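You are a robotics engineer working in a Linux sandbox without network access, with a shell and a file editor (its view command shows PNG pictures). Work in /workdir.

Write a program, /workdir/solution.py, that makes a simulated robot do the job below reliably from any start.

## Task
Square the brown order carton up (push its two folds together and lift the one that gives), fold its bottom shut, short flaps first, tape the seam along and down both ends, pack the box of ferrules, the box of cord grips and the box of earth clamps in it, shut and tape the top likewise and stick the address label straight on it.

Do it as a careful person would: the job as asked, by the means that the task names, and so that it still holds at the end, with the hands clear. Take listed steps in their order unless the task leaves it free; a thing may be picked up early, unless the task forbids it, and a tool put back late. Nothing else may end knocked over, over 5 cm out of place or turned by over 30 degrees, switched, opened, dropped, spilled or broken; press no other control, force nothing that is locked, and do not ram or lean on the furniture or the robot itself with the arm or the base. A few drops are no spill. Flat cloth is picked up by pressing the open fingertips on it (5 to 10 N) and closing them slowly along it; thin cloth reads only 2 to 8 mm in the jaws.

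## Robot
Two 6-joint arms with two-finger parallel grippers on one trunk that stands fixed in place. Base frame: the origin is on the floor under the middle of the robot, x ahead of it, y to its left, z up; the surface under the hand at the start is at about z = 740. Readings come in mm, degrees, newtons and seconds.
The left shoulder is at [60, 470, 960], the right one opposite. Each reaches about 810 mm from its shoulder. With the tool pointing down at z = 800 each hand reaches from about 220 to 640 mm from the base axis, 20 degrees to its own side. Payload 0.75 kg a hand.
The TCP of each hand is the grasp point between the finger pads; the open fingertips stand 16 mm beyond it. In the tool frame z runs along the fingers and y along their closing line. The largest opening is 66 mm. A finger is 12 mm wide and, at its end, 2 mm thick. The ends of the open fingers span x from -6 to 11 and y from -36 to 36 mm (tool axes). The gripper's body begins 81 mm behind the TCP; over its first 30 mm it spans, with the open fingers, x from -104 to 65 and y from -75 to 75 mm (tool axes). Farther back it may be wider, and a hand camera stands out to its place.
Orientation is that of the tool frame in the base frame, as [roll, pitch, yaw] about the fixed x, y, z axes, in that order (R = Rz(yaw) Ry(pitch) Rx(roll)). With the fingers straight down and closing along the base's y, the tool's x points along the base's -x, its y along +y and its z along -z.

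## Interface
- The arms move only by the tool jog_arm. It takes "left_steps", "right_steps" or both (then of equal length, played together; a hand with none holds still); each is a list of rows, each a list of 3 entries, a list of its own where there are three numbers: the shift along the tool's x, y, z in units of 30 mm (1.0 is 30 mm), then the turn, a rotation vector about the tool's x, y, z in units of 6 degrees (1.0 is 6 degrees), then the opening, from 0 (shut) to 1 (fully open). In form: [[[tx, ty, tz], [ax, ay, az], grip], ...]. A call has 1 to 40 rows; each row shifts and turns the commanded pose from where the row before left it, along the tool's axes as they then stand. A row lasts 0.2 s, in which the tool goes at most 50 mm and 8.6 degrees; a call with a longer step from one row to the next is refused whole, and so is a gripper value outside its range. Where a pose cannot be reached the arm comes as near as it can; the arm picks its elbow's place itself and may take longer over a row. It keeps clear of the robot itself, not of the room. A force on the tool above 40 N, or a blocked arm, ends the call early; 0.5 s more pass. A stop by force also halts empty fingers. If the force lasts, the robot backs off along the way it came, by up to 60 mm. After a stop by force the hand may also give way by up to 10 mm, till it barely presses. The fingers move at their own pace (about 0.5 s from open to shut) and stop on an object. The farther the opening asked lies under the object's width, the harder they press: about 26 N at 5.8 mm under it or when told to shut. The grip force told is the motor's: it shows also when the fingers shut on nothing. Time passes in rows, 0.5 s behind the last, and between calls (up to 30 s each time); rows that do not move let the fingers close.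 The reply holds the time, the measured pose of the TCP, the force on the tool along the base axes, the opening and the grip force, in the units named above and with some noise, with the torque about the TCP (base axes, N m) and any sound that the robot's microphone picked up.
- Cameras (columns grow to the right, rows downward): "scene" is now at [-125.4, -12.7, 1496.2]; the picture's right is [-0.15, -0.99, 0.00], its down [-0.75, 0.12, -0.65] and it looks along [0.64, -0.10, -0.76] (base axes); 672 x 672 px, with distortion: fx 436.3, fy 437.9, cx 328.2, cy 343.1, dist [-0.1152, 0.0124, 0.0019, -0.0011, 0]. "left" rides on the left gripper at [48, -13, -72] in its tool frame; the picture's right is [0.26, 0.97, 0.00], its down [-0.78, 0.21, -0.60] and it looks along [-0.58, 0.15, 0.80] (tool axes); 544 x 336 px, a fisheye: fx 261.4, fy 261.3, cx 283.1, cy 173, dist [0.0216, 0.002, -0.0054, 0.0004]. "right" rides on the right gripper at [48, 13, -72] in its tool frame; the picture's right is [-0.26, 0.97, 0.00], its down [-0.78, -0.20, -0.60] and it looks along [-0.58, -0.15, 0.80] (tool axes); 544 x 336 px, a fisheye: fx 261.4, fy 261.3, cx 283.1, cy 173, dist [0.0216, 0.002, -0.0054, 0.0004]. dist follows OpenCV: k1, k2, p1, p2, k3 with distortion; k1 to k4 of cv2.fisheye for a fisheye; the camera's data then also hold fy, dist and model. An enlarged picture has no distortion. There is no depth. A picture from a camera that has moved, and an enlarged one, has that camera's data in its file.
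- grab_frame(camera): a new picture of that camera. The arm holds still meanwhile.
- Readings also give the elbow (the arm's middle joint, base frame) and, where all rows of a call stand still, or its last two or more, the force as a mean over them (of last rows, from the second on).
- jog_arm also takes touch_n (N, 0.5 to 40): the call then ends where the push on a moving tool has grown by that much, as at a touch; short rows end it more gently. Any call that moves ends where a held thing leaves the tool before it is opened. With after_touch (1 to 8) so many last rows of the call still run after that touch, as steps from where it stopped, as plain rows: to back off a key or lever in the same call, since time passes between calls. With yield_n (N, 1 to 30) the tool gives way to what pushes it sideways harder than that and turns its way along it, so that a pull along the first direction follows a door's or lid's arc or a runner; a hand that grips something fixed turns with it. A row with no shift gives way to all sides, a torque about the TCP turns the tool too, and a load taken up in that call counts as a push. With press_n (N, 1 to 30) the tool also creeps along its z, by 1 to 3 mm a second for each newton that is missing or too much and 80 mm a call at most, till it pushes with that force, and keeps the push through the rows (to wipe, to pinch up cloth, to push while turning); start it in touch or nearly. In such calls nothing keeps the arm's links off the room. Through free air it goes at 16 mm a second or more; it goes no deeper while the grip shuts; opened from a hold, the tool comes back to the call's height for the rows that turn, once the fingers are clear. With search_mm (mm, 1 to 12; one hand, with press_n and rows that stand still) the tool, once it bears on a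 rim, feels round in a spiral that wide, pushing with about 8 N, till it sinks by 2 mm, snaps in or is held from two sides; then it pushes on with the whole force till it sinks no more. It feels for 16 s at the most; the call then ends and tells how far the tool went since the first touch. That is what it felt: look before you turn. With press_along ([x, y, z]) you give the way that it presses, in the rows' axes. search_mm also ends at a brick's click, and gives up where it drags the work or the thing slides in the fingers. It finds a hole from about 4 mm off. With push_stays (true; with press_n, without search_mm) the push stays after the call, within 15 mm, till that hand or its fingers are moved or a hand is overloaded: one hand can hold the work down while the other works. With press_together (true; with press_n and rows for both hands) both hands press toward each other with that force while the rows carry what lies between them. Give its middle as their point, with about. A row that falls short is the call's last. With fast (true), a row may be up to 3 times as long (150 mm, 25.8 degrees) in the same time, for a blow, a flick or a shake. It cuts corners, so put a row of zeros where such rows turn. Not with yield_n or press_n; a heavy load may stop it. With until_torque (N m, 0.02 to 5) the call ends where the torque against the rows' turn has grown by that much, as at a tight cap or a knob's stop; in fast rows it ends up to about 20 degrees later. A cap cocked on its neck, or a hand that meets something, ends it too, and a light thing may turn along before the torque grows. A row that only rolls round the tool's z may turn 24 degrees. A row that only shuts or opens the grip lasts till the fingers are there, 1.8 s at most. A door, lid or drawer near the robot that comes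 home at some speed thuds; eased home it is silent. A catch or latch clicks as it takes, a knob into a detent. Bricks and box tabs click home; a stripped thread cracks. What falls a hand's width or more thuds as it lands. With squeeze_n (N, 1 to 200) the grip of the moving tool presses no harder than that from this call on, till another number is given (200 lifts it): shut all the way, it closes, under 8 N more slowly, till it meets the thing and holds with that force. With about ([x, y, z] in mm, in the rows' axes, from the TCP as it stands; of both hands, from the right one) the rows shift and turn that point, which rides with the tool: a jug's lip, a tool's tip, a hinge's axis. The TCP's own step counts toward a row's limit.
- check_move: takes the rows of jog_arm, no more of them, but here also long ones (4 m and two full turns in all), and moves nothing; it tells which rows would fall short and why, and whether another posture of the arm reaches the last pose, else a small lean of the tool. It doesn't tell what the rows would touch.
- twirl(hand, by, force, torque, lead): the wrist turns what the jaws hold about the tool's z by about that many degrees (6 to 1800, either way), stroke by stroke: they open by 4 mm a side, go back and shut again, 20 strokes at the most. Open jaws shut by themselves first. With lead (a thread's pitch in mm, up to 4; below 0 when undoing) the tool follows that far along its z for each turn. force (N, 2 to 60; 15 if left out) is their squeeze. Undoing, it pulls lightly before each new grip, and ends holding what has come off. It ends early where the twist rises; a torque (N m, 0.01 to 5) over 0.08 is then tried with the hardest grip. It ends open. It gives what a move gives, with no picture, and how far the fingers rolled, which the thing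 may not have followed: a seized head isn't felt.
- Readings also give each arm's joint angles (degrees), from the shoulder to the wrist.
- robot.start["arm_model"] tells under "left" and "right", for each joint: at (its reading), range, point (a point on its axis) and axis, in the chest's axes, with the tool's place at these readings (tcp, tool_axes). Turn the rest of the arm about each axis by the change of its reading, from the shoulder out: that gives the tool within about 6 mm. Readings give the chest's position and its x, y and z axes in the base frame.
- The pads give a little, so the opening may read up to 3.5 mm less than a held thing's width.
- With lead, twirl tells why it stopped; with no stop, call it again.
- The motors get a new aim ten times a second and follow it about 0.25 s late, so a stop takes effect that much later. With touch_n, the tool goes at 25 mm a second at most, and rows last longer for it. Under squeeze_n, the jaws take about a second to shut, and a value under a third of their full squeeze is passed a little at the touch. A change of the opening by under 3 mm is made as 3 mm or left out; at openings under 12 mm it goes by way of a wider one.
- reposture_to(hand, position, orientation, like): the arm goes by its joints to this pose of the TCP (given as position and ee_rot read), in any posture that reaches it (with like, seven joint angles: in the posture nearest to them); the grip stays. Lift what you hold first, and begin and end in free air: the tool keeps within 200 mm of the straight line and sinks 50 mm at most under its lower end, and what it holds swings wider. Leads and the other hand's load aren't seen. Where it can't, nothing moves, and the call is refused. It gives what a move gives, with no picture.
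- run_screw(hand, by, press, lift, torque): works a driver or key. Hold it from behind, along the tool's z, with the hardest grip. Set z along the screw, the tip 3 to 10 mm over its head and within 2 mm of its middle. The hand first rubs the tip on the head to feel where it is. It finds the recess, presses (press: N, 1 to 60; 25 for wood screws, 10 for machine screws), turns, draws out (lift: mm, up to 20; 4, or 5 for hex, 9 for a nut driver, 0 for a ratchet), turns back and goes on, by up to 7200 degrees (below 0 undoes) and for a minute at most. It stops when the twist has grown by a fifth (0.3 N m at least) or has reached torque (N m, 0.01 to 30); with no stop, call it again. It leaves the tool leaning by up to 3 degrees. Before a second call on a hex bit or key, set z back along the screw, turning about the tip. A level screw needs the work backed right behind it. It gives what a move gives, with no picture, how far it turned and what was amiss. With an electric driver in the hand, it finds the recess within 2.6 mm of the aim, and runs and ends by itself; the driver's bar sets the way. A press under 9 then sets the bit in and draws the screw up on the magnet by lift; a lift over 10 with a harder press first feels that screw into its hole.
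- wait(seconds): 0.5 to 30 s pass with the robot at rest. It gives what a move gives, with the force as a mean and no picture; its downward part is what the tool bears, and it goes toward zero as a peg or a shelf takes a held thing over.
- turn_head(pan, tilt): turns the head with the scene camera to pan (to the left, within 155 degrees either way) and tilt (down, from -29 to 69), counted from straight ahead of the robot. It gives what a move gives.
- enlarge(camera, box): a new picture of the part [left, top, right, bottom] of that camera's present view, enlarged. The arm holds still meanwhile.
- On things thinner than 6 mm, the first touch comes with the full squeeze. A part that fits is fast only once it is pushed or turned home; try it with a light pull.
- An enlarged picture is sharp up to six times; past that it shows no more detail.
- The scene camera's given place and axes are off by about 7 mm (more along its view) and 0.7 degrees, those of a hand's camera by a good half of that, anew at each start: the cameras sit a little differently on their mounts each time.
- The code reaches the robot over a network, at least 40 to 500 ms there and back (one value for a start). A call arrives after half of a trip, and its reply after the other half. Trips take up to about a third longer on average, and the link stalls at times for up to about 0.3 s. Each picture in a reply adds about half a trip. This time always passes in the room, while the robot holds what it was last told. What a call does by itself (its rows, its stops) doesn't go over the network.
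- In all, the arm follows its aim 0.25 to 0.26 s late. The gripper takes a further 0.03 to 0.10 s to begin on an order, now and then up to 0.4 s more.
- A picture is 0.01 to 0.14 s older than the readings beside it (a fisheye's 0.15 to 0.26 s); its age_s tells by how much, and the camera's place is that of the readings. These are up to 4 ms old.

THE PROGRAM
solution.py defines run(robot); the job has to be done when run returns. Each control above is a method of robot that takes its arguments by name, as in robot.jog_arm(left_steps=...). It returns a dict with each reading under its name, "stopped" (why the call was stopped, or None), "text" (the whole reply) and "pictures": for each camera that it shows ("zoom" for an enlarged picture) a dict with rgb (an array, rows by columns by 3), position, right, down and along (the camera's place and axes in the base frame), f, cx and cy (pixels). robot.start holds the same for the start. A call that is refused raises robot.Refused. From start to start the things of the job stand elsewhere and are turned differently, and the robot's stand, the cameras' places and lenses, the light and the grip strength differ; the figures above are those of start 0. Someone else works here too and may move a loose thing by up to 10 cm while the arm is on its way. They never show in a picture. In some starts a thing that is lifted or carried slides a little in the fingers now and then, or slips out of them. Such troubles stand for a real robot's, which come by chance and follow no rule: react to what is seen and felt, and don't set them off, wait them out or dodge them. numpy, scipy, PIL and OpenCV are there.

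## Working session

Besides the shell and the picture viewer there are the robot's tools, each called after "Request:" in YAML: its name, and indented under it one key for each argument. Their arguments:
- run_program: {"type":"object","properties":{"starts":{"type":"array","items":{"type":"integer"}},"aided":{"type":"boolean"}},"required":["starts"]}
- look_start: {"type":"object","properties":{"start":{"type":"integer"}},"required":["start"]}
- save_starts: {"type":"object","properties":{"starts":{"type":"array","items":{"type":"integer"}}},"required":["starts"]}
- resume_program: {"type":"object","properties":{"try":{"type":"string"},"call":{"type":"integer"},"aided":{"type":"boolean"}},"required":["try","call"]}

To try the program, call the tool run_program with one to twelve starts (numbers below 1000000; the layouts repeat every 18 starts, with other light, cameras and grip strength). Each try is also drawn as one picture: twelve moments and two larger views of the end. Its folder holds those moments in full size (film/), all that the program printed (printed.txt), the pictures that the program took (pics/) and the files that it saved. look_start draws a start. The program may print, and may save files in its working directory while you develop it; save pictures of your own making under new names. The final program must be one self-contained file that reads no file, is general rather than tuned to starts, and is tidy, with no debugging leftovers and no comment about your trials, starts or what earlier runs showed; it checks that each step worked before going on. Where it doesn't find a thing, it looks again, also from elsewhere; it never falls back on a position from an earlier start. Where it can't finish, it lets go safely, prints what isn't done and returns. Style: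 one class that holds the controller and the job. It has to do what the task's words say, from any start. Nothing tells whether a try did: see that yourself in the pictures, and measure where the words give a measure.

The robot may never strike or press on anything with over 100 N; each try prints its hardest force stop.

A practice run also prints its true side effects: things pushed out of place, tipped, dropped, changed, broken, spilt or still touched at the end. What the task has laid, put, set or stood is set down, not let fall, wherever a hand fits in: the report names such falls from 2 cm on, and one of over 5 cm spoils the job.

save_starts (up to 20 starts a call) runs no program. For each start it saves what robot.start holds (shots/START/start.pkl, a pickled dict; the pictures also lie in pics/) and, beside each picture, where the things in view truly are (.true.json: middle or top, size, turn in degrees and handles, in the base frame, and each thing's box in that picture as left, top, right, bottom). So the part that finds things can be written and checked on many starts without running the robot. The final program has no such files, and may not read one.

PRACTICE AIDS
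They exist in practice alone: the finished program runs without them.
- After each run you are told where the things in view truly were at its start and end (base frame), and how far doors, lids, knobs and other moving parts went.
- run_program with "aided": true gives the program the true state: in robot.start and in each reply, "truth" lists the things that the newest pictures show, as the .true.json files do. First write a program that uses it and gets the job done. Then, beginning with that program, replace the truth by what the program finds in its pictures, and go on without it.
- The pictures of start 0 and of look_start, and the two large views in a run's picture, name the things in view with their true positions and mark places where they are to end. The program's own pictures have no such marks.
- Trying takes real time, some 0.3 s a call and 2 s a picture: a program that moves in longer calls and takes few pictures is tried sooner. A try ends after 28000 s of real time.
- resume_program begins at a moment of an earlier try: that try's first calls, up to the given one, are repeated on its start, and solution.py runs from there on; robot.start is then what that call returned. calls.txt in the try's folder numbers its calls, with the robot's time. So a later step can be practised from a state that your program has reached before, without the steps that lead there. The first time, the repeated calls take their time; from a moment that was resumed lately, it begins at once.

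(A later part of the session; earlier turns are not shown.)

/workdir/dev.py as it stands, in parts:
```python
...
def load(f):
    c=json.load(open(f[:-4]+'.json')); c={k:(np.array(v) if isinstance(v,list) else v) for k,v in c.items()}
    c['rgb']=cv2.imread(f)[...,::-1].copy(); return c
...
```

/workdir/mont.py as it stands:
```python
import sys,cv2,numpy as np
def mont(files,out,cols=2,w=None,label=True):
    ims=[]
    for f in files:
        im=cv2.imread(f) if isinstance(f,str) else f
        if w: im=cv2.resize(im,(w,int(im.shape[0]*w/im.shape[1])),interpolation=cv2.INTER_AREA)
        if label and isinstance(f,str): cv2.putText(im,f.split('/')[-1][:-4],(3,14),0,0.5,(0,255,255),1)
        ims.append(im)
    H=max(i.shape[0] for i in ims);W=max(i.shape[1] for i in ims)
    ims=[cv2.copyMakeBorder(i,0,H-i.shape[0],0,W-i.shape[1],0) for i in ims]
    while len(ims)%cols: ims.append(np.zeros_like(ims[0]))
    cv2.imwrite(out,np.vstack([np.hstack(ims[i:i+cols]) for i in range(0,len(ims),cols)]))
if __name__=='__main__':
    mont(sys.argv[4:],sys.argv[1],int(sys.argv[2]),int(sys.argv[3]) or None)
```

```bash
cd /workdir; ls -la runs/093_start3 | tail -40; cut -c1-190 runs/093_start3/log.txt | grep -v "stroke:" | head -90
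```

```text
-rw-r--r--   1 agent agent  139556 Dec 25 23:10 fit0613.jpg
-rw-r--r--   1 agent agent  143062 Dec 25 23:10 fit0615.jpg
-rw-r--r--   1 agent agent  137462 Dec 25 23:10 fit0621.jpg
-rw-r--r--   1 agent agent  132784 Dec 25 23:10 fit0624.jpg
-rw-r--r--   1 agent agent  132709 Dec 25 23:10 fit0626.jpg
-rw-r--r--   1 agent agent  132745 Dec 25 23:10 fit0627.jpg
-rw-r--r--   1 agent agent  168969 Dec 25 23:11 fit0639.jpg
-rw-r--r--   1 agent agent  131996 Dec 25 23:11 fit0640.jpg
-rw-r--r--   1 agent agent  133401 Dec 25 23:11 fit0644.jpg
-rw-r--r--   1 agent agent  169238 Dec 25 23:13 fit0678.jpg
-rw-r--r--   1 agent agent  134821 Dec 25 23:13 fit0679.jpg
-rw-r--r--   1 agent agent  129817 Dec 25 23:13 fit0691.jpg
-rw-r--r--   1 agent agent  130207 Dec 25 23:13 fit0693.jpg
-rw-r--r--   1 agent agent  136308 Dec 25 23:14 fit0696.jpg
-rw-r--r--   1 agent agent  130142 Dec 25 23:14 fit0704.jpg
-rw-r--r--   1 agent agent  136405 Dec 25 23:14 fit0707.jpg
-rw-r--r--   1 agent agent  129580 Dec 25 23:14 fit0715.jpg
-rw-r--r--   1 agent agent  128556 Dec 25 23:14 fit0717.jpg
-rw-r--r--   1 agent agent  128754 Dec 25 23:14 fit0718.jpg
-rw-r--r--   1 agent agent  168280 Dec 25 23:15 fit0733.jpg
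-rw-r--r--   1 agent agent  128327 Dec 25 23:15 fit0734.jpg
-rw-r--r--   1 agent agent  132923 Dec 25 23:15 fit0738.jpg
-rw-r--r--   1 agent agent  168231 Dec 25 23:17 fit0774.jpg
-rw-r--r--   1 agent agent  134791 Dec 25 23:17 fit0775.jpg
-rw-r--r--   1 agent agent  129428 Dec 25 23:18 fit0785.jpg
-rw-r--r--   1 agent agent  129233 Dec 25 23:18 fit0787.jpg
-rw-r--r--   1 agent agent 1355613 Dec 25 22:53 hold201.pkl
-rw-r--r--   1 agent agent 1355613 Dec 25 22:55 hold243.pkl
-rw-r--r--   1 agent agent 1355613 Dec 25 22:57 hold292.pkl
-rw-r--r--   1 agent agent 1355613 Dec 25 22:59 hold335.pkl
-rw-r--r--   1 agent agent 1355613 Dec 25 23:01 hold374.pkl
-rw-r--r--   1 agent agent 1355613 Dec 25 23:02 hold413.pkl
-rw-r--r--   1 agent agent 1355613 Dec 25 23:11 hold639.pkl
-rw-r--r--   1 agent agent 1355613 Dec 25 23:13 hold678.pkl
-rw-r--r--   1 agent agent 1355613 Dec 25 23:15 hold733.pkl
-rw-r--r--   1 agent agent 1355613 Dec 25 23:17 hold774.pkl
-rw-r--r--   1 agent agent   48912 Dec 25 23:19 log.txt
drwxr-xr-x   2 agent agent   20480 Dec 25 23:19 pics
-rw-r--r--   1 agent agent      56 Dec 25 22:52 printed.txt
-rw-r--r--   1 agent agent     183 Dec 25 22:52 solution.py
   #175 legs [ 381.4 -137. ] yaw 8.2 ang 89 [90 44 92 44] q0.50 f0.71 | err [-4.6  0.3] -0.8 z866 tilt 90 th 88.9 bB45 fB45 lB91 rB87
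   tape False
   #176 legs [ 381.4 -137. ] yaw 8.2 ang 89 [90 44 92 44] q0.49 f0.71 | err [-4.6  0.3] -0.8 z866 tilt 90 th 88.9 bB45 fB45 lB91 rB87
   #180 legs [ 381.4 -137. ] yaw 8.2 ang 89 [90 44 92 44] q0.44 f0.67 | err [-4.6  0.3] -0.8 z866 tilt 90 th 88.9 bB45 fB45 lB91 rB87
   #190 legs [ 360.8 -152.4] yaw -9.9 ang 88 [90 44 92 44] q0.47 f0.67 | err [-4.6  1.2] -0.9 z866 tilt 90 th 87.2 bB45 fB45 lB91 rB88
   #201 hold [-39.5 -17.  -13. ] 39.8 w 21.9 0.7363143090077228 true tip [-41.2 -20.8 -13.1] lean 39.5 roller err [ 4.3 -3.1 -1.4]
   #202 legs [ 360.8 -152.4] yaw -9.9 ang 88 [90 44 92 44] q0.45 f0.66 | err [-4.6  1.2] -0.9 z866 tilt 90 th 87.2 bB45 fB45 lB91 rB88
   #206 legs [ 361.9 -147. ] yaw -9.9 ang 87 [90 90 90 87] q0.39 f0.63 | err [-4.5  1.6] -0.9 z866 tilt 90 th 87.2 bB90 fB89 fT9 lB91 rB90
       err [-4.5  0.6] -0.9 z866 tilt w 21.9 true tip [-43.  -19.8 -16.2] lean 40.4 roller err [ 5.1 -1.6  2.5]
   #210 roll [-50  45   0   0] miss [-0.3  2.4  3.5] dq [ 0.1  0.1 -0.6  0.1 -0.1 -0.4] w 21.9 []
       err [-4.5  0.6] -0.9 z866 tilt w 21.9 true tip [-42.8 -18.3 -16.3] lean 40.3 roller err [ 3.9 -2.3  0.8]
   #214 roll [-50  24   0   0] miss [ 0.5 -0.2  0.9] dq [-0.  -0.1  0.   0.   0.1 -0.3] w 21.9 []
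       err [-3.5  2.6] -0.9 z866 tilt w 21.9 true tip [-42.6 -19.3 -16. ] lean 40.2 roller err [ 5.6 -2.6  4.1]
   #216 roll [-50.   15.    0.    5.3] miss [-1.  -0.8 -6.2] dq [-0.1  0.   0.7 -0.4  0.5  1.1] w 21.9 ['rip']
       err [-3.5  3.6] -0.9 z866 tilt w 22.2 true tip [-43.  -19.4 -16. ] lean 39.7 roller err [ 7.9 -4.1  7.8]
   #218 roll [-50.    9.    0.    5.3] miss [-0.4 -0.6 -4.3] dq [-0.1 -0.   0.6 -0.3  0.6  0.4] w 22.2 []
       err [-3.5  3.6] -0.9 z866 tilt w 22.2 true tip [-42.7 -19.4 -15.9] lean 39.6 roller err [ 8.9 -4.3 10.5]
   #220 roll [-50.    4.7   0.    5.3] miss [ 0.5 -1.4 -2.3] dq [-0.1 -0.   0.4 -0.1  0.4 -0.2] w 22.2 ['rip']
       err [-3.5  5.6] -0.9 z866 tilt w 21.9 true tip [-43.3 -19.9 -16.3] lean 39.5 roller err [ 3.6 -4.5  0.8]
   #222 roll [-128.   -23.6    0.     0. ] miss [ 2.2 -3.  -0.5] dq [-0.3 -0.   0.1  0.3 -0.  -0.3] w 21.9 ['rip, rip']
       err [-3.5  6.6] -0.9 z866 tilt w 21.9 true tip [-43.  -19.6 -15.9] lean 38.0 roller err [-0.2 -8.5 -2.6]
   #224 roll [-118.   -23.6    4.4    0. ] miss [ 5.3 -4.   4.8] dq [-0.1  0.   0.5 -0.3 -0.6 -1.3] w 21.9 ['rip']
       err [-3.5  7.6] -0.9 z866 tilt w 22.2 true tip [-43.1 -18.9 -15.6] lean 37.4 roller err [-1.5 -9.7 -4.4]
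   #226 roll [-112.1  -23.6    4.4    0. ] miss [ 1.7 -1.6  6.5] dq [ 0.5 -0.2  0.3 -0.3 -0.6 -1.5] w 22.2 []
       err [-3.5  7.6] -0.9 z866 tilt w 22.2 true tip [-43.7 -19.4 -15.7] lean 37.5 roller err [-2.  -9.1 -6. ]
   #228 roll [-110.1  -15.6    4.4    0. ] miss [ 0.4 -2.7  2.9] dq [ 0.4 -0.3  0.3  0.1 -0.6 -0.4] w 22.2 []
       err [-3.5  7.6] -0.9 z866 tilt w 22.5 true tip [-43.1 -20.1 -15.7] lean 37.4 roller err [-3.7 -8.9 -7.3]
   #230 roll [-110.1  -31.6    4.4    0. ] miss [ 2.  -2.7  5.1] dq [ 0.2 -0.5  0.3 -0.  -0.6 -0.7] w 22.5 []
       err [-3.5  7.6] -0.9 z866 tilt w 22.8 true tip [-43.  -19.4 -15.5] lean 36.9 roller err [ -6.9  -9.6 -11.5]
   #232 roll [-110.1  -39.6    4.4    0. ] miss [ 3.7 -2.5  5.9] dq [ 0.1 -0.4  0.6 -0.5 -0.6 -0.8] w 22.8 ['rip']
       err [-3.5  7.6] -0.9 z866 tilt w 22.8 true tip [-43.4 -19.6 -16. ] lean 36.2 roller err [ -6.8 -12.7 -10.4]
   #234 roll [-110.1  -47.6    4.4    0. ] miss [ 4.  -4.7  4. ] dq [ 0.  -0.3  0.6 -0.  -0.6 -0.9] w 22.8 []
       err [-3.5  7.6] -0.9 z866 tilt w 22.8 true tip [-43.1 -19.4 -15.7] lean 36.1 roller err [ -9.  -11.9 -13.2]
   #236 roll [-110.1  -55.6    4.4    0. ] miss [ 4.7 -5.3  5.4] dq [ 0.  -0.3  0.5  0.  -0.7 -1.2] w 22.8 []
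       err [-3.5  7.6] -0.9 z866 tilt w 23.1 true tip [-43.  -19.3 -15.9] lean 35.7 roller err [ -9.4 -12.6 -13.5]
   #238 roll [-110.1  -62.6    4.4    0. ] miss [ 5.4 -5.1  5.7] dq [-0.1 -0.4  0.7 -0.2 -0.7 -1. ] w 23.1 []
       err [-3.5  7.6] -0.9 z866 tilt w 23.1 true tip [-43.2 -20.6 -16.3] lean 36.2 roller err [ -9.3 -12.  -13. ]
   #240 roll [-150   40    0    0] miss [ 2.1 -0.4  0.2] dq [-0.3 -0.3  0.3 -0.3  0.1  0.5] w 23.1 []
   #243 hold [-40.5 -17.  -13. ] 38.6 w 22.2 0.7562338806048219 true tip [-42.  -19.9 -13.7] lean 38.5 roller err [-1.9 -2.4 -0.7]
   #244 legs [ 361.  -153.6] yaw -10.1 ang 88 [90 90 90 88] q0.33 f0.61 | err [-4.4  1. ] -1.1 z866 tilt 90 th 87.2 bB90 fB90 fT3 lB91 rB90
   tape True
   #256 legs [ 361.  -153.2] yaw -9.9 ang 88 [90 90 90 88] q0.42 f0.69 | err [-4.4  1.3] -0.9 z866 tilt 90 th 87.2 bB90 fB90 lB91 rB90
   tape True
== taping one end of its bottom done: call 257 t=586
   #258 legs [ 361.  -153.2] yaw -9.9 ang 88 [90 90 90 88] q0.42 f0.69 | err [-4.4  1.3] -0.9 z866 tilt 90 th 87.2 bB90 fB90 lB91 rB90
   #260 swivel:1375 L [240.9 -87.1 952.9] m[-2.1  0.8 -1.6] w0 F[ 1 -2  4] R [ 479.7 -220.2  953.4] m[ 0.7 -1.6 -1.1] w0 F[-12  -6  -2]
   #261 legs [ 361.  -152.9] yaw -9.7 ang 88 [90 90 90 88] q0.30 f0.59 | err [-4.4  1.7] -0.7 z866 tilt 90 th 87.2 bB90 fB90 lB91 rB90
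   #262 swivel:1375 L [243.7 -86.6 952.3] m[ 0.7  1.3 -2.2] w0 F[-2  8  2] R [ 479.4 -218.7  953.3] m[ 0.4 -0.1 -1.2] w0 F[14  6  2]
   #263 swivel:1375 L [244.8 -87.9 954.1] m[ 1.8  0.  -0.4] w0 F[-3  7  0]
   #264 swivel:1375 L [242.6 -89.5 956.3] m[-0.4 -1.6  1.8] w0 F[ 1 -3  1]
   #266 swivel:1379 L [426.4 -29.4 968.5] m[-0.6 -0.6  4. ] w0 F[ 0  0 -5] R [ 293.6 -276.5  963.5] m[-1.4  0.5 -1. ] w0 F[ 1  1 -5]
   #268 swivel:1380 L [ 301.6  468.3 1057.8] m[ 0.5 -1.7  2.4] w66 F[ 5 -1  2] R [ 301.5 -470.5 1054.2] m[ 0.4 -0.5 -1.2] w66 F[ 1  0 -3]
   #269 legs [ 355.1 -151.8] yaw -96.0 ang 88 [90 90 90 88] q0.46 f0.73 | err [-144.8   15.4] -180.0 z866 tilt 90 th 87.2 bB90 fB90 lB91 rB90
   #271 swivel:1375 L [260.  -80.7 955.5] m[-4.6 -0.8  1. ] w0 F[ 2 -1  3] R [ 441.3 -222.9  954.2] m[-4.3  0.7 -0.3] w0 F[-8 -5 -1]
   #272 legs [ 354.8 -151.8] yaw -96.2 ang 88 [90 90 90 88] q0.33 f0.62 | err [-145.2   15.4] -180.2 z866 tilt 90 th 87.2 bB90 fB90 lB91 rB90
   #273 swivel:1375 L [265.1 -79.3 953.1] m[ 0.5  0.6 -1.4] w0 F[-2  6  2] R [ 445.8 -224.   954.9] m[ 0.2 -0.4  0.4] w0 F[-9 -4 -2]
   #275 swivel:1379 L [438.9 -57.7 963.9] m[ 4.9  3.2 -0.6] w0 F[ 2 -1 -5] R [ 278.4 -240.1  965.9] m[3.  2.6 1.4] w0 F[ 0  0 -5]
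   #277 swivel:1380 L [ 299.2  469.2 1056.7] m[-1.8 -0.8  1.3] w66 F[6 0 2] R [ 300.  -468.4 1055.3] m[-1.1  1.6 -0.1] w66 F[ 2  1 -4]
   #278 legs [ 349.8 -148.2] yaw -187.9 ang 88 [90 90 90 88] q0.46 f0.69 | err [ 14.1 143.6] -180.9 z866 tilt 90 th 87.2 bB90 fB90 lB91 rB90
== turning it round done: call 279 t=645
   #280 legs [ 349.8 -148.2] yaw -7.9 ang 88 [90 89 90 90] q0.46 f0.68 | err [ 14.1 143.6] -0.9 z866 tilt 90 th 87.2 bB90 fB90 lB91 rB90
   tape False
   #281 legs [ 349.8 -148.2] yaw -7.9 ang 88 [90 89 90 90] q0.46 f0.68 | err [ 14.1 143.6] -0.9 z866 tilt 90 th 87.2 bB90 fB90 lB91 rB90
   #292 hold [-37.5 -17.  -14. ] 39.4 w 21.9 0.73302992098966 true tip [-39.2 -20.7 -14.4] lean 39.0 roller err [ 2.5 -4.3 -1.2]
   #293 legs [ 349.8 -148.2] yaw -7.9 ang 88 [90 89 90 90] q0.45 f0.67 | err [ 14.1 143.6] -0.9 z866 tilt 90 th 87.2 bB90 fB90 lB91 rB90
   #297 legs [ 349.8 -148.2] yaw -7.9 ang 88 [90 90 90 90] q0.37 f0.61 | err [ 14.1 143.6] -0.9 z866 tilt 90 th 87.2 bB90 fB90 lB91 rB90
       err [ 14.1 143.6] -0.9 z866 ti w 21.9 true tip [-41.5 -18.7 -16.6] lean 39.3 roller err [ 4.2 -3.7  0.7]
   #301 roll [66 45  0  0] miss [2.2 3.4 6.2] dq [ 0.1  0.4 -1.1  0.6 -0.3 -0.9] w 21.9 []
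       err [ 14.1 143.6] -0.9 z866 ti w 21.9 true tip [-41.8 -17.4 -17.3] lean 39.4 roller err [ 4.2 -4.1 -0.4]
   #306 roll [66 24  0  0] miss [ 1.2 -1.2  3.3] dq [ 0.  -0.2 -0.1  0.2 -0.3 -0.4] w 21.9 []
       err [ 14.1 143.6] -0.9 z866 ti w 21.9 true tip [-40.4 -17.5 -16.8] lean 39.3 roller err [ 4.5 -3.5  2.5]
   #308 roll [66.  15.   0.   5.3] miss [-3.2 -2.8 -4.6] dq [ 0.2 -0.4  0.6  0.6  0.1 -0. ] w 21.9 ['rip']
       err [ 14.1 143.6] -0.9 z866 ti w 22.2 true tip [-40.5 -17.6 -17.1] lean 39.0 roller err [ 6.9 -5.2  6.7]
   #310 roll [66.  10.4  0.   5.3] miss [-3.6 -2.7 -3.7] dq [ 0.4 -0.5  0.7  0.6  0.1 -0.4] w 22.2 []
       err [ 14.1 143.6] -0.9 z866 ti w 22.5 true tip [-40.6 -17.1 -17.7] lean 39.0 roller err [ 8.3 -5.8  9.1]
   #312 roll [66.   6.7  0.   5.3] miss [-2.9 -2.3 -2.8] dq [ 0.4 -0.3  0.6  0.6  0.  -0.7] w 22.5 []
       err [ 14.1 143.6] -0.9 z866 ti w 21.9 true tip [-41.4 -19.6 -17.4] lean 38.9 roller err [ 3.8 -5.4  1. ]
   #314 roll [-128.   -22.1    0.     0. ] miss [ 2.3 -4.   1.7] dq [ 0.1 -0.3  0.3  0.3 -0.4 -0.5] w 21.9 ['rip, rip, rip, rip']
       err [ 14.1 143.6] -0.9 z866 ti w 21.9 true tip [-41.5 -19.9 -16.9] lean 38.4 roller err [ 2.4 -5.7 -1. ]
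   #316 roll [-118.   -22.1    4.4    0. ] miss [ 3.8 -6.1  3.8] dq [ 0.2 -0.6  0.7  0.3 -0.5 -1.4] w 21.9 ['rip']
       err [ 14.1 143.6] -0.9 z866 ti w 22.2 true tip [-41.  -19.8 -16.9] lean 37.1 roller err [-1.6 -9.  -4.8]
   #318 roll [-113.4  -22.1    4.4    0. ] miss [ 1.9 -3.2  5.4] dq [ 0.6 -0.6  0.7 -0.1 -0.5 -1.5] w 22.2 []
       err [ 14.3 143.6] -0.9 z866 ti w 22.5 true tip [-42.1 -19.4 -17.3] lean 37.3 roller err [-1.5 -9.1 -6.5]
   #320 roll [-111.1  -14.1    4.4    0. ] miss [ 1.4 -5.5  4.9] dq [ 0.7 -1.   0.9  0.2 -0.8 -0.7] w 22.5 ['rip']
       err [ 14.3 143.6] -0.9 z866 ti w 22.5 true tip [-41.1 -19.6 -17.1] lean 37.5 roller err [-4.5 -7.5 -9.8]
   #322 roll [-111.1  -30.1    4.4    0. ] miss [ 3.1 -4.9  5.8] dq [ 0.4 -0.6  0.6  0.2 -0.7 -1.5] w 22.5 ['rip']
       err [ 14.3 143.6] -0.9 z866 ti w 22.8 true tip [-41.2 -19.7 -16.5] lean 37.4 roller err [-4.3 -7.2 -9.6]
   #324 roll [-111.1  -38.1    4.4    0. ] miss [ 3.8 -6.9  4.5] dq [ 0.4 -0.6  0.8  0.3 -0.8 -1.2] w 22.8 []
       err [ 14.3 143.6] -0.9 z866 ti w 22.8 true tip [-41.1 -19.5 -16.6] lean 37.6 roller err [ -6.2  -6.3 -12.3]
   #326 roll [-111.1  -46.1    4.4    0. ] miss [ 4.6 -7.3  4.2] dq [ 0.2 -0.5  0.7  0.4 -0.8 -1.1] w 22.8 []
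```

```bash
cd /workdir; cat runs/093_start3/printed.txt; cut -c1-175 runs/093_start3/log.txt | awk '/#326 roll/{f=1} f' | grep -v "stroke:\|^       err\| roll \[\|swivel:\|crease:\|wedge:" | uniq -s 8 | head -120
```

```text
resumed 417.8_299_464_307.pkl 417.8_299_464_307 stage 4
   #335 hold [-39.5 -17.  -14. ] 39.0 w 22.2 0.7531438109647417 true tip [-39.6 -20.8 -14. ] lean 38.9 roller err [-4.3  2.7  1. ]
   #336 legs [ 350.1 -147.9] yaw -7.9 ang 88 [90 90 90 52] q0.31 f0.63 | err [ 14.6 144. ] -0.9 z866 tilt 90 th 87.3 bB90 fB90 lB91 rB90
   tape False
   #374 hold [-39.5 -17.  -14.5] 37.1 w 22.2 0.7530277119766611 true tip [-40.3 -19.8 -14.8] lean 37.4 roller err [-3.1  0.3  0. ]
   #375 legs [ 350.5 -147.5] yaw -7.9 ang 88 [90 90 90 52] q0.30 f0.62 | err [ 14.  143.4] -0.9 z866 tilt 90 th 87.3 bB90 fB90 lB91 rB90
   tape False
   #413 hold [-42. -17. -14.] 36.0 w 22.2 0.756719673209434 true tip [-41.3 -20.2 -14.8] lean 35.7 roller err [-4.  -1.1  1.7]
   #414 legs [ 350.9 -147.1] yaw -7.7 ang 88 [90 90 90 88] q0.31 f0.63 | err [ 14.4 143.7] -0.7 z866 tilt 90 th 87.3 bB90 fB90 lB91 rB90
   tape True
   #424 legs [ 350.9 -147.1] yaw -7.7 ang 88 [90 85 90 89] q0.37 f0.68 | err [ 14.4 143.7] -0.7 z866 tilt 90 th 87.3 bB90 fB90 lB91 rB90
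   tape True
== taping the other end of its bottom done: call 425 t=924
   #426 legs [ 350.9 -147.1] yaw -7.7 ang 88 [90 85 90 89] q0.37 f0.68 | err [ 14.4 143.7] -0.7 z866 tilt 90 th 87.3 bB90 fB90 lB91 rB90
   #430 legs [ 350.9 -147.1] yaw -7.7 ang 88 [90 85 90 89] q0.31 f0.63 | err [ 14.4 143.7] -0.7 z866 tilt 90 th 87.3 bB90 fB90 lB91 rB90
   #442 side [ 370.8 -147.4] yaw 0.2 ang 92 [0 0 0 0] q0.45 f0.70 | err [ -5.2 144.6] nan z843 tilt 87 th 87.3 bB90 fB90 lB90
   #446 side [ 371.1 -147.4] yaw 0.4 ang 92 [0 0 0 0] q0.38 f0.65 | err [ -4.9 144.6] nan z843 tilt 87 th 87.3 bB90 fB90 lB90 rB90
   #460 upright [ 333.9 -150.1] yaw 0.1 ang 94 [0 0 0 0] q0.44 f0.77 | err [ -4.1 144.9] -0.9 z799 tilt 91 th 87.3 fB89
== turning it over done: call 461 t=1014
   #462 upright [ 333.5 -150.1] yaw 0.1 ang 94 [0 0 0 0] q0.44 f0.78 | err [ -4.5 144.9] -0.9 z799 tilt 91 th 87.3 fB89
   #463 upright [ 333.9 -150.1] yaw 0.1 ang 94 [0 0 0 0] q0.44 f0.77 | err [ -4.1 144.9] -0.9 z799 tilt 91 th 87.3 fB89
   #467 upright [ 333.5 -150.1] yaw 0.1 ang 94 [0 0 0 0] q0.43 f0.74 | err [ -4.5 144.9] -0.9 z799 tilt 91 th 87.3 bB90 fB89 lB90 rB90
   #479 upright [336.2 -41.8] yaw -0.5 ang 94 [0 0 0 0] q0.44 f0.83 | err [ -9.6 146.2] -0.5 z799 tilt 91 th None 
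   #480 ferrules q0.93 [296.1 116.9] (array([-2.9,  1.9]), 0)
   #482 ferrules q0.81 [295.6 116.9] (array([-3.4,  1.9]), 0)
   #490 put_in:1499 L [306.2 -61.5 982.4] m[ 0.6  2.  -2.6] w49 F[-9 11 -4]
   #491 put_in:1500 L [305.9 -65.1 986.1] m[ 0.2 -1.6  1.1] w49 F[ 6 -7 -2]
   #492 put_in:1500 L [304.2 -63.8 987.9] m[-1.4 -0.3  2.9] w49 F[ 1  0 -5]
   #493 put_in:1500 L [304.2 -64.3 982.9] m[-1.4 -0.8 -2.1] w49 F[ 2 -2  3]
   #494 put_in:1506 L [307.4 -65.1 923.9] m[ 1.8  1.4 -1.1] w49 F[-1  3  1]
   #495 put_in:1506 L [302.  -69.  866.8] m[ 0.2  1.4 -3.2] w49 F[-8 13 -2]
   #496 put_in:1506 L [299.7 -69.2 833.9] m[-0.2  1.3 -4.1] w49 F[-1  2  2]
   #497 put_in:1506 L [298.7 -69.5 803. ] m[ 0.7  0.9 -3. ] w49 F[  7 -11  -5]
   #498 put_in:1506 L [297.3 -70.4 802.2] m[ 1.3  0.  -1.8] w49 F[  8 -11  -5]
   #499 put_in:1506 L [297.  -69.9 801.6] m[ 1.   0.5 -2.4] w49 F[  8 -11  -3]
   #500 put_in:1506 L [298.1 -73.3 787.3] m[ 2.1 -2.9  4.3] w49 F[ 1 -2  3]
   #501 put_in:1510 L [297.  -73.3 786.3] m[ 1.  -2.9  3.3] w57 F[ 0 -1  6]
   #502 put_in:1513 L [303.5 -63.8 982.9] m[-0.6 -0.3 -2.1] w57 F[ 10 -13   1]
   in left 48.9 (array([-39.2,  -9.6,  29. ]), -91.0, 1)
== packing the ferrules done: call 505 t=1105
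   #506 upright [335.1 -38.4] yaw -1.5 ang 94 [0 0 0 0] q0.42 f0.84 | err [ -8.5 146.6] -1.5 z797 tilt 89 th None 
   #507 cord grips q0.94 [388.6 115.9] (array([-2.4,  0.9]), 0)
   #509 cord grips q0.90 [388.1 115.9] (array([-2.9,  0.9]), 0)
   #515 put_in:1499 L [349.5 -54.8 981.6] m[-2.  -1.5 -3.4] w54 F[-8 10 -4]
   #516 put_in:1500 L [353.2 -53.3 983.9] m[ 1.7  0.1 -1.1] w54 F[ 2 -3 -4]
   #517 put_in:1500 L [350.9 -53.1 986.5] m[-0.6  0.3  1.5] w54 F[ 4 -7 -1]
   #518 put_in:1506 L [353.1 -54.4 927.3] m[1.6 1.9 2.3] w54 F[-6  8 -2]
   #519 put_in:1506 L [353.4 -65.7 871.6] m[0.1 2.1 1.6] w54 F[-8 12 -2]
   #520 put_in:1506 L [353.6 -67.8 840.7] m[-0.7  0.1  2.7] w54 F[ 2 -3  1]
   #521 put_in:1506 L [356.3 -68.1 808.4] m[ 0.9 -0.1  2.4] w54 F[  8 -13  -4]
   #522 put_in:1506 L [317.5 -66.9 807.3] m[ 3.1 -0.1  3.3] w54 F[  7 -11  -4]
   #523 put_in:1506 L [319.8 -66.1 805. ] m[-1.6  0.9  1. ] w54 F[-6 10  0]
   #524 put_in:1506 L [321.5 -68.1 788.3] m[ 0.2 -1.   5.3] w54 F[ 0 -1  4]
   #525 put_in:1510 L [322.  -67.7 786.6] m[ 0.6 -0.7  3.6] w62 F[ 0 -2  3]
   #526 put_in:1513 L [322.8 -51.1 986.7] m[-1.5  1.5  1.7] w62 F[ 0 -1 -4]
   in left 53.7 (array([ -9.8, -12.9,  29. ]), -90.0, 4)
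== packing the cord grips done: call 529 t=1155
   #530 upright [332.5 -34.5] yaw -0.5 ang 93 [0 0 0 0] q0.40 f0.80 | err [ -9.9 145.5] -0.5 z797 tilt 89 th None 
   #531 earth clamps q0.90 [480.6 114.9] (array([-2.4, -0.1]), 0)
   #533 earth clamps q0.78 [480.1 114.9] (array([-2.9, -0.1]), 0)
   #539 put_in:1499 L [360.1 -61.1 978.9] m[-3.4  0.7 -6.1] w48 F[-1  1 -1]
   #540 put_in:1500 L [365.5 -60.  983.3] m[ 2.1  1.8 -1.7] w48 F[-6 10 -5]
   #541 put_in:1500 L [364.8 -60.9 985. ] m[1.3 0.9 0. ] w48 F[-5  8 -5]
   #542 put_in:1506 L [364.8 -67.2 926.3] m[ 1.3 -2.4  1.3] w48 F[-7 11 -4]
   #543 put_in:1506 L [368.1 -64.  871.7] m[ 0.7 -0.2  1.7] w48 F[-6 11 -3]
   #544 put_in:1506 L [370.  -64.7 840.8] m[ 0.7 -0.9  2.8] w48 F[ 0 -1  1]
   #545 put_in:1506 L [372.9 -64.7 806.2] m[ 1.6 -0.9  0.2] w48 F[  7 -10  -6]
   #546 put_in:1506 L [364.9 -64.6 806.7] m[ 6.7 -0.8  2.7] w48 F[  8 -11  -5]
   #547 put_in:1506 L [374.8 -65.  805. ] m[ 1.6 -1.1  1. ] w48 F[-6 10  0]
   #548 put_in:1506 L [376.6 -67.5 789.7] m[ 3.4 -3.6  6.7] w48 F[ 2 -2  4]
   #549 put_in:1510 L [378.2 -67.7 790.2] m[ 4.9 -3.8  7.2] w54 F[ 0 -1  4]
   #550 put_in:1513 L [365.8 -63.1 990.9] m[ 0.7 -1.3  5.9] w55 F[ 0  0 -5]
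   in left 47.7 (array([49.6, -6. , 28. ]), -88.0, 1)
== packing the earth clamps done: call 553 t=1205
   #554 upright [331.  -33.4] yaw -0.5 ang 92 [0 0 0 0] q0.36 f0.72 | err [ -8.7 146.6] -0.5 z797 tilt 89 th None 
   #558 upright [331.  -33.8] yaw -0.7 ang 92 [0 0 0 0] q0.36 f0.72 | err [ -2.7 146.2] -0.7 z797 tilt 89 th 87.3 bB90 fB90
   #569 upright [ 363.1 -150.5] yaw -12.6 ang 93 [0 0 0 0] q0.25 f0.57 | err [ 26.3 141.2] -0.6 z797 tilt 90 th 87.3 fB90
   #570 upright [ 363.1 -149.8] yaw -12.0 ang 92 [0 0 0 0] q0.23 f0.56 | err [ 26.3 142. ] 0.0 z797 tilt 90 th 87.3 fB90
   #572 upright [ 363.9 -149.8] yaw -12.0 ang 92 [0 0 0 0] q0.24 f0.57 | err [ 27.1 142. ] 0.0 z797 tilt 90 th 87.3 bB90 fB90 rB90
   #577 upright [ 364.2 -150.1] yaw -12.6 ang 92 [48  0  0  0] q0.35 f0.64 | err [ 27.4 141.6] -0.6 z797 tilt 90 th 87.3 fB90 rT56
   #579 upright [ 363.9 -150.1] yaw -12.8 ang 93 [48  0  0  0] q0.39 f0.67 | err [ 27.1 141.6] -0.8 z797 tilt 90 th 87.3 bB90 fB90 rB90 rT56
   #586 upright [ 366.2 -155.1] yaw -13.7 ang 92 [92  0  0  0] q0.33 f0.63 | err [ 29.7 141.3] -0.7 z797 tilt 90 th 87.3 fB90 rT88
   #588 upright [ 366.2 -155.1] yaw -13.7 ang 92 [92  0  0  0] q0.30 f0.59 | err [ 29.7 141.3] -0.7 z797 tilt 90 th 87.3 bB90 fB90 lB90 rT88
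   #593 upright [ 366.6 -155.1] yaw -13.3 ang 92 [92  0 57  0] q0.42 f0.66 | err [ 30.  141.3] -0.3 z797 tilt 90 th 87.3 fB90 lT56 rT88
   #595 upright [ 366.2 -156.4] yaw -14.3 ang 93 [92  0 57  0] q0.37 f0.63 | err [ 29.7 140. ] -1.3 z797 tilt 90 th 87.3 bB90 fB90 lB90 lT56 rT88
   #601 upright [ 365.1 -151.4] yaw -14.6 ang 92 [92  0 90  0] q0.46 f0.69 | err [ 34.9 140.3] 0.4 z797 tilt 90 th 87.3 fB90 lT90 rT88
   #603 upright [ 364.8 -151.8] yaw -14.9 ang 92 [92  0 90  0] q0.45 f0.68 | err [ 34.6 139.9] 0.1 z797 tilt 90 th 87.3 bB90 lB90 lT90 rB90 rT88
   #609 upright [ 365.5 -150.2] yaw -12.2 ang 92 [92 48 90  0] q0.52 f0.70 | err [ 27.7 142.5] -0.2 z797 tilt 90 th 87.3 bT46 fB90 lT90 rT88
   #613 upright [ 365.1 -149.9] yaw -12.0 ang 93 [92 90 90  0] q0.41 f0.65 | err [ 27.3 141.9] 0.0 z798 tilt 90 th 87.3 bB90 bT90 lB90 lT90 rB90 rT90
   #615 upright [ 365.5 -150.2] yaw -12.0 ang 93 [92 90 90  0] q0.33 f0.59 | err [ 27.7 141.5] 0.0 z798 tilt 90 th 87.3 bB90 bT90 lB90 lT90 rB90 rT90
   #621 upright [ 365.5 -150.6] yaw -12.2 ang 93 [92 90 90 48] q0.42 f0.68 | err [ 27.8 142.1] -0.2 z798 tilt 90 th 87.2 bB90 bT90 fT46 lB90 lT90 rB90 rT90
   #624 upright [ 365.1 -151.5] yaw -12.7 ang 93 [90 53 90 48] q0.54 f0.74 | err [ 27.4 141.2] -0.7 z797 tilt 90 th 87.2 bT53 fB90 fT46 lT90 rT89
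== folding its top done: call 625 t=1406
   #626 upright [ 365.1 -151.1] yaw -12.5 ang 93 [90 54 90 48] q0.53 f0.74 | err [ 27.4 141.6] -0.5 z797 tilt 90 th 87.2 bT53 fB90 fT46 lT90 rT89
   tape False
   #627 upright [ 365.1 -151.1] yaw -12.5 ang 93 [90 54 90 48] q0.54 f0.74 | err [ 27.4 141.6] -0.5 z797 tilt 90 th 87.2 bT53 fB90 fT46 lT90 rT89
   #639 hold [-38.  -17.  -14.5] 39.0 w 21.9 0.7321174404090836 true tip [-39.8 -20.4 -15.3] lean 38.8 roller err [ 3.7 -5.5 -1.4]
   #640 upright [ 365.1 -151.1] yaw -12.5 ang 93 [90 54 90 48] q0.55 f0.74 | err [ 27.4 141.6] -0.5 z797 tilt 90 th 87.2 bT53 fB90 fT46 lB90 lT90 rT89
   #644 upright [ 364.  -148.5] yaw -12.1 ang 92 [90 90 90 90] q0.43 f0.66 | err [ 26.3 142.2] -0.1 z798 tilt 90 th 87.2 bB90 bT89 fB90 fT90 lB90 lT90 rT90
   #678 hold [-42. -17. -14.] 39.0 w 22.2 0.7601564805932703 true tip [-40.4 -20.5 -15. ] lean 38.6 roller err [-7.   2.2  3. ]
   #679 upright [ 363.6 -148. ] yaw -12.4 ang 93 [90 90 90 90] q0.36 f0.66 | err [ 25.8 141.7] -0.4 z797 tilt 90 th 87.3 bB90 bT90 fB90 fT90 lB90 lT94 rT91
   tape True
   #691 upright [ 363.6 -147.6] yaw -12.2 ang 93 [90 87 90 90] q0.45 f0.72 | err [ 25.8 141.1] -0.2 z797 tilt 90 th 87.3 bT90 fB90 fT90 lT92 rT91
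   tape True
== taping one end of its top done: call 692 t=1538
   #693 upright [ 363.6 -147.6] yaw -12.2 ang 93 [90 87 90 90] q0.44 f0.72 | err [ 25.8 141.1] -0.2 z797 tilt 90 th 87.3 bT90 fB90 fT90 lT92 rT91
   #696 upright [ 363.6 -147.6] yaw -12.2 ang 93 [90 87 90 90] q0.34 f0.66 | err [ 25.8 141.1] -0.2 z797 tilt 90 th 87.3 bB90 bT90 fT90 lB90 lT92 rB90 rT91
   #704 upright [ 354.8 -146.9] yaw -99.1 ang 93 [90 87 90 90] q0.44 f0.72 | err [-4.   0.9] -181.1 z797 tilt 90 th 87.3 bT90 fT90 lB90 lT90
   #707 upright [ 354.4 -147.2] yaw -99.4 ang 93 [90 87 90 90] q0.39 f0.69 | err [-4.4  0.5] -181.4 z797 tilt 90 th 87.3 bB90 bT90 fB90 fT90 lB90 lT90 rB90 rT90
   #715 upright [ 347.9 -146.5] yaw -188.1 ang 92 [90 87 90 90] q0.40 f0.69 | err [-3.4  1.3] -180.1 z797 tilt 90 th 87.3 bB90 bT90 fT90 lT90 rT90
== turning it round done: call 716 t=1600
   #717 upright [ 347.9 -146.1] yaw -8.1 ang 93 [90 84 90 90] q0.44 f0.70 | err [-3.4  1.6] -0.1 z797 tilt 90 th 87.3 bB90 bT90 fT90 lT90 rT90
   tape False
   #718 upright [ 347.9 -146.1] yaw -8.1 ang 92 [90 84 90 90] q0.44 f0.70 | err [-3.4  1.6] -0.1 z797 tilt 90 th 87.3 bB90 bT90 fT90 lT90 rT90
   #733 hold [-37.5 -17.  -11.5] 40.5 w 21.9 0.7381639754898796 true tip [-38.8 -20.6 -12. ] lean 40.3 roller err [ 5.  -3.3 -1.1]
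   #734 upright [ 347.9 -146. ] yaw -8.0 ang 93 [90 84 90 90] q0.44 f0.70 | err [-3.4  1.8] 0.0 z797 tilt 90 th 87.3 bB90 bT90 fT90 lT90 rB90 rT90
   #738 upright [ 348.2 -146. ] yaw -8.0 ang 92 [90 90 90 90] q0.39 f0.64 | err [-3.   1.8] 0.0 z797 tilt 90 th 87.3 bT90 fB90 fT90 lB90 lT90 rB90 rT90
   #774 hold [-39. -17. -11.] 37.5 w 21.9 0.7482262796945701 true tip [-40.4 -20.2 -12.6] lean 37.9 roller err [-1.6 -0.3 -0.7]
   #775 upright [ 348.6 -146. ] yaw -8.1 ang 92 [90 90 90 90] q0.32 f0.66 | err [-2.6  1.8] -0.1 z797 tilt 90 th 87.3 bT90 fB90 fT90 lB90 lT90 rB90 rT90
   tape True
   #785 upright [ 348.6 -146. ] yaw -8.1 ang 92 [90 86 90 90] q0.33 f0.69 | err [-2.6  1.8] -0.1 z797 tilt 90 th 87.3 bB90 bT90 fT90 lT90 rT90
```

```bash
cd /workdir; cut -c1-185 runs/093_start3/log.txt | awk '/#785 upright/{f=1} f'; ls runs/093_start3/pics | tail -12; ls runs/093_start3 | grep -v fit
```

```text
   #785 upright [ 348.6 -146. ] yaw -8.1 ang 92 [90 86 90 90] q0.33 f0.69 | err [-2.6  1.8] -0.1 z797 tilt 90 th 87.3 bB90 bT90 fT90 lT90 rT90
   tape True
== taping the other end of its top done: call 786 t=1743
   #787 upright [ 348.6 -146. ] yaw -7.9 ang 92 [90 86 90 90] q0.33 f0.70 | err [-2.6  1.8] 0.1 z797 tilt 90 th 87.3 bB90 bT90 fT90 lT90 rT90
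(-35, 1)
   #790 stick_la:1575 L [394.3 305.8 824.4] m[-0.5  0.8 -0.6] w24 F[-3  2  5]
   #791 stick_la:1578 L [432.2 282.1 814.7] m[-0.6  1.2 -0.3] w24 F[-4  2  4]
   #792 stick_la:1579 L [434.2 281.9 818. ] m[1.3 1.  3. ] w1 F[-12   7  13]
   #793 stick_la:1581 L [361.4 278.3 943.4] m[-1.5  0.5 -1.6] w0 F[ 0  1 -7]
   #794 stick_la:1583 L [317.6 -91.7 932.6] m[-2.1  0.8 -2.4] w0 F[-2  7  3]
   #795 stick_la:1584 L [320.6 -92.8 935.2] m[ 0.9 -0.3  0.2] w0 F[-3  7  2]
   #797 stick_la:1586 L [321.9 -91.9 885.6] m[2.2 0.6 0.6] w0 F[-2  7  3]
   #799 stick_la:1588 L [322.5 -94.3 866.2] m[ 2.8 -1.8  4.2] w0 F[-2  7  7]
   #801 stick_la:1591 R [ 381.5 -115.8  905.2] m[0.6 1.4 0.2] w30 F[-4 -3  1]
   #802 stick_la:1592 R [ 378.1 -118.7  858.8] m[-2.8 -1.5  1.8] w30 F[ 1  0 16]
   #804 stick_la:1594 L [325.  -95.6 872.5] m[ 5.2 -3.1 10.5] w10 F[-2  4  8]
   #805 stick_la:1595 L [278.2 -52.3 916.9] m[ 2.4 -0.7  1.9] w12 F[ 1 -7 -5]
   #807 stick_la:1597 L [ 300.6  469.2 1056. ] m[-0.4 -0.8  0.6] w66 F[5 0 2]
856_zoom.json
856_zoom.png
864_zoom.json
864_zoom.png
866_zoom.json
866_zoom.png
868_zoom.json
868_zoom.png
871_zoom.json
871_zoom.png
876_zoom.json
876_zoom.png
hold201.pkl
hold243.pkl
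hold292.pkl
hold335.pkl
hold374.pkl
hold413.pkl
hold639.pkl
hold678.pkl
hold733.pkl
hold774.pkl
log.txt
pics
printed.txt
solution.py
```

```bash
cd /workdir; P=runs/093_start3/pics; python3 mont.py /tmp/m.png 3 520 $P/856_zoom.png $P/864_zoom.png $P/866_zoom.png $P/868_zoom.png $P/871_zoom.png $P/876_zoom.png; ls -la --time-style=full-iso $P | tail -4; ls ck | tr '\n' ' ' | cut -c1-300
```

```text
-rw-r--r-- 1 agent agent    198 1970-01-01 00:00:00.000000000 +0000 871_zoom.json
-rw-r--r-- 1 agent agent 617579 1970-01-01 00:00:00.000000000 +0000 871_zoom.png
-rw-r--r-- 1 agent agent    198 1970-01-01 00:00:00.000000000 +0000 876_zoom.json
-rw-r--r-- 1 agent agent 606145 1970-01-01 00:00:00.000000000 +0000 876_zoom.png
1013.5_299_463_307.pkl 1104.6_300_461_307.pkl 1155.3_298_464_307.pkl 119.0_300_471_301.pkl 120.8_301_469_302.pkl 1205.3_297_461_307.pkl 121.4_299_471_301.pkl 121.4_300_470_302.pkl 123.8_300_471_302.pkl 126.6_300_470_302.pkl 128.8_300_469_302.pkl 134.6_300_470_302.pkl 134.8_300_471_301.pkl 136.1_301_
```

View /tmp/m.png

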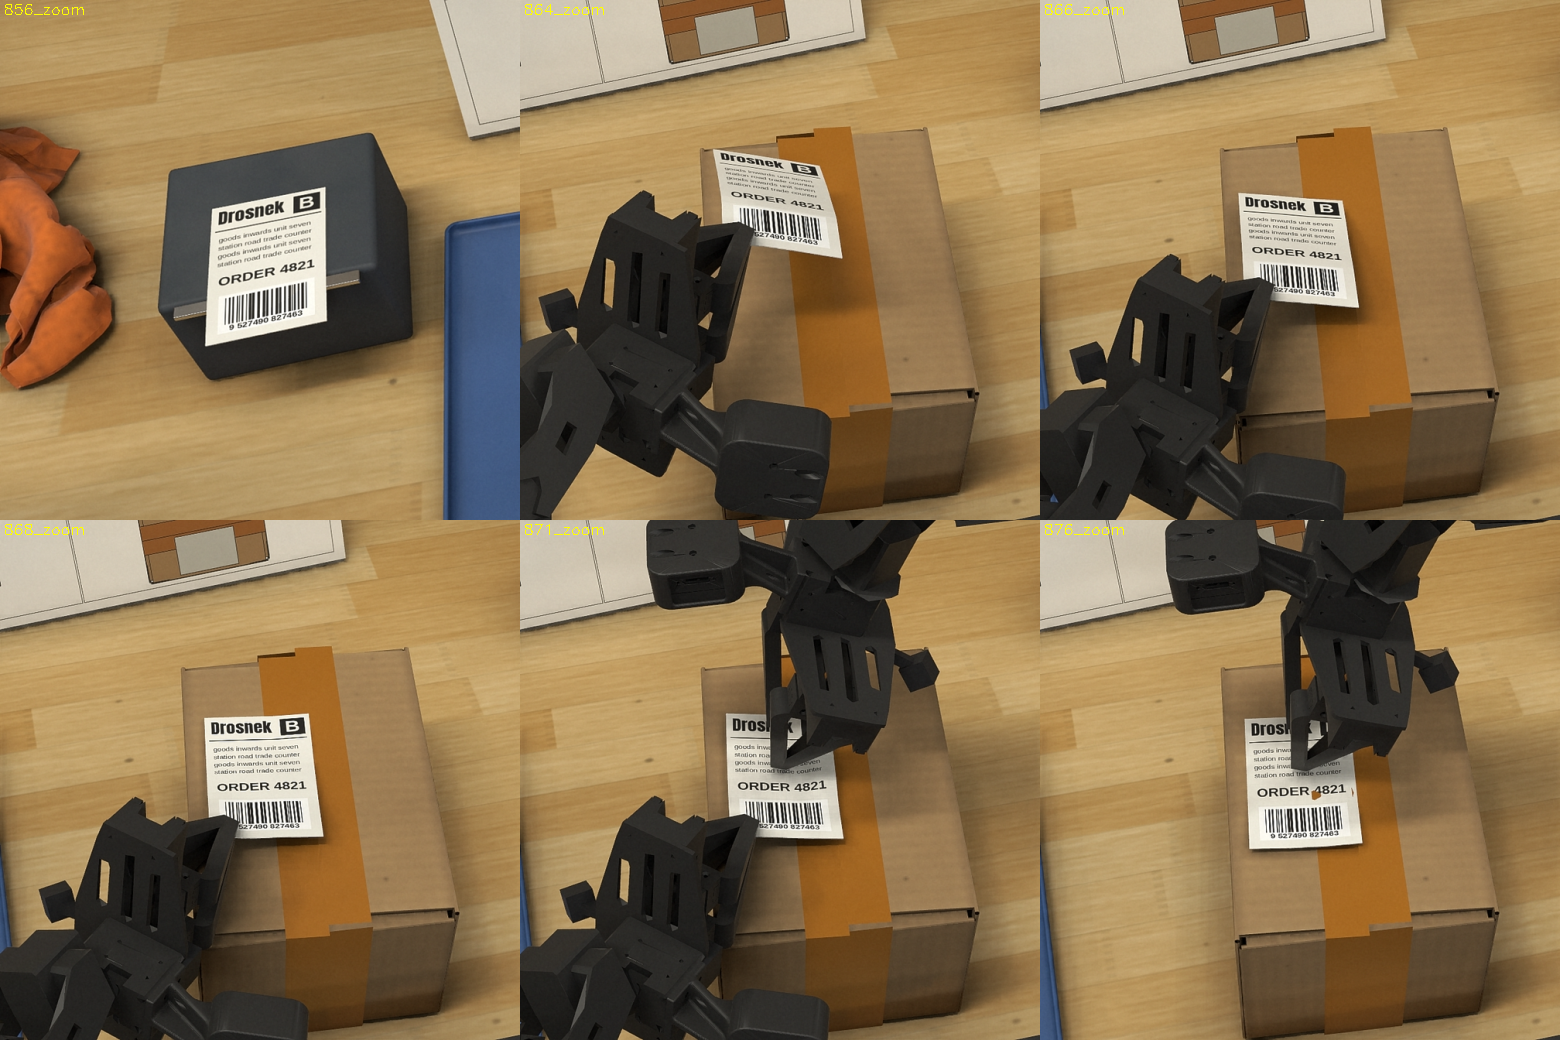

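```bash
cd /workdir; for s in 0 1 2 3 4 5 7 8 9 11 12 16; do echo -n "$s: "; grep " tube " runs/092_start$s/log.txt | sed -n 2,5p | awk '{printf "%s %s %s %s | ", $3,$4,$5,$6}'; echo; done; python3 - <<'E'
import pickle,numpy as np
np.set_printoptions(precision=0,suppress=True)
L=pickle.load(open('v/layouts.pkl','rb'))
for n in range(18):
    l=L[n]; print(n,'carton',l['carton']['centre'][:2],round(l['carton']['yaw']),'gun',l['gun']['centre'][:2],round(l['gun']['yaw']),'tray',l['tray']['centre'][:2],round(l['tray']['yaw']),'label',l['label']['centre'][:2],round(l['label']['yaw']),'near',l['near'],round(l['far']),'cloth',l['obstacles'].get('cloth',[np.zeros(2)])[0][:2]-(130,120),[ (k[0],b['centre'][:2]) for k,b in l['boxes'].items()] if n in(6,15) else '')
E
```

```text
0: [ 399.4 -251.7] yaw | [ 399.4 -251.4] yaw | [ 399.1 -251.4] yaw | [ 325.8 -275.8] yaw | 
1: [ 430. -123.7] yaw | [ 429.6 -123.7] yaw | [ 429.6 -124.1] yaw | [ 350.4 -129.7] yaw | 
2: [ 460.4 -162.1] yaw | [ 460.4 -162.5] yaw | [ 460.4 -162. ] | [ 351.2 -179.3] yaw | 
3: [ 398.6 -167.1] yaw | [ 398.6 -167.1] yaw | [ 398.6 -167.4] yaw | [ 326.6 -177.5] yaw | 
4: [ 512.7 -253.6] yaw | [ 512.7 -253.6] yaw | [ 512.6 -253.6] yaw | [ 389.1 -276.1] yaw | 
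5: [ 454.1 -109.3] yaw | [ 454.1 -109.3] yaw | [ 454.1 -109.7] yaw | [ 330.6 -123.2] yaw | 
7: [ 445.5 -212. ] | [ 445.5 -212. ] | [ 445.3 -212.1] yaw | [ 331.8 -237.4] yaw | 
8: [ 476.1 -117.5] yaw | [ 476.1 -117.8] yaw | [ 476. -117.3] yaw | [ 347.6 -140. ] | 
9: [ 415.9 -168.2] yaw | [ 415.9 -168.2] yaw | [ 415.5 -168.2] yaw | [ 330.9 -178.7] yaw | 
11: [356.3 -76. ] yaw | [356.3 -76. ] yaw | [355.9 -76.3] yaw -21.2 | [326.2 -84.7] yaw -7.2 | 
12: [ 468. -213.2] yaw | [ 468. -213.2] yaw | [ 467.6 -213.5] yaw | [ 357.8 -233.6] yaw | 
16: [ 380.9 -261. ] | [ 380.5 -261. ] | [ 380.5 -260.7] yaw | [ 331.5 -275.4] yaw | 
0 carton [ 404. -246.] -3 gun [ 492. -540.] 4 tray [388.  19.] 1 label [476. 187.] -3 near 220.0 592 cloth [452. 288.] 
1 carton [ 432. -120.] -3 gun [ 463. -379.] 14 tray [441. 165.] 0 label [519. 340.] -16 near 254.0 778 cloth [528. 442.] 
2 carton [ 458. -170.] 0 gun [ 474. -464.] 14 tray [442. 125.] 0 label [511. 276.] 0 near 254.0 778 cloth [516. 392.] 
3 carton [ 403. -168.] 15 gun [ 501. -451.] 4 tray [391. 115.] 0 label [470. 266.] 3 near 216.0 778 cloth [460. 394.] 
4 carton [ 540. -265.] 0 gun [ 589. -545.] 4 tray [491.  15.] 0 label [609. 164.] 4 near 288.0 666 cloth [566. 294.] 
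5 carton [ 449. -119.] -20 gun [ 453. -432.] 2 tray [470. 170.] -1 label [459. 330.] 0 near 214.0 778 cloth [466. 436.] 
6 carton [ 426. -169.] -1 gun [ 416. -480.] 8 tray [432.  98.] 4 label [454. 275.] -1 near 220.0 620 cloth [466. 386.] [('f', array([524., 105.])), ('c', array([432.,  98.])), ('e', array([340.,  91.]))]
7 carton [ 410. -227.] 0 gun [ 429. -520.] 1 tray [391.  65.] 0 label [477. 228.] 3 near 222.0 638 cloth [460. 348.] 
8 carton [ 477. -116.] -5 gun [ 479. -443.] 0 tray [441. 173.] 4 label [542. 338.] 0 near 236.0 778 cloth [526. 444.] 
9 carton [ 416. -168.] 2 gun [ 493. -483.] 14 tray [391. 115.] 0 label [495. 262.] -1 near 236.0 778 cloth [464. 380.] 
10 carton [ 472. -250.] 0 gun [ 494. -541.] 0 tray [451.  41.] 0 label [509. 208.] -7 near 214.0 652 cloth [452. 340.] 
11 carton [357. -68.] -20 gun [ 427. -371.] 5 tray [391. 215.] 0 label [508. 385.] -3 near 224.0 778 cloth [-130. -120.] 
12 carton [ 467. -210.] 11 gun [ 474. -495.] 7 tray [438.  64.] 0 label [511. 224.] 31 near 236.0 680 cloth [508. 326.] 
13 carton [ 366. -306.] -21 gun [ 363. -601.] 11 tray [377. -23.] -1 label [437. 147.] -6 near 228.0 598 cloth [404. 252.] 
14 carton [ 423. -120.] 10 gun [ 474. -396.] 2 tray [394. 177.] -3 label [466. 345.] -10 near 238.0 778 cloth [490. 454.] 
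15 carton [ 406. -195.] 0 gun [ 444. -517.] 8 tray [367. 127.] 88 label [555. 250.] -11 near 240.0 778 cloth [506. 334.] [('f', array([364.,  35.])), ('c', array([367., 127.])), ('e', array([371., 218.]))]
16 carton [ 385. -260.] -8 gun [ 429. -509.] 11 tray [391.  15.] 0 label [464. 170.] 15 near 226.0 630 cloth [472. 296.] 
17 carton [ 475. -109.] 1 gun [ 459. -379.] 12 tray [432. 184.] 0 label [536. 334.] 3 near 258.0 640 cloth [542. 442.] 
```

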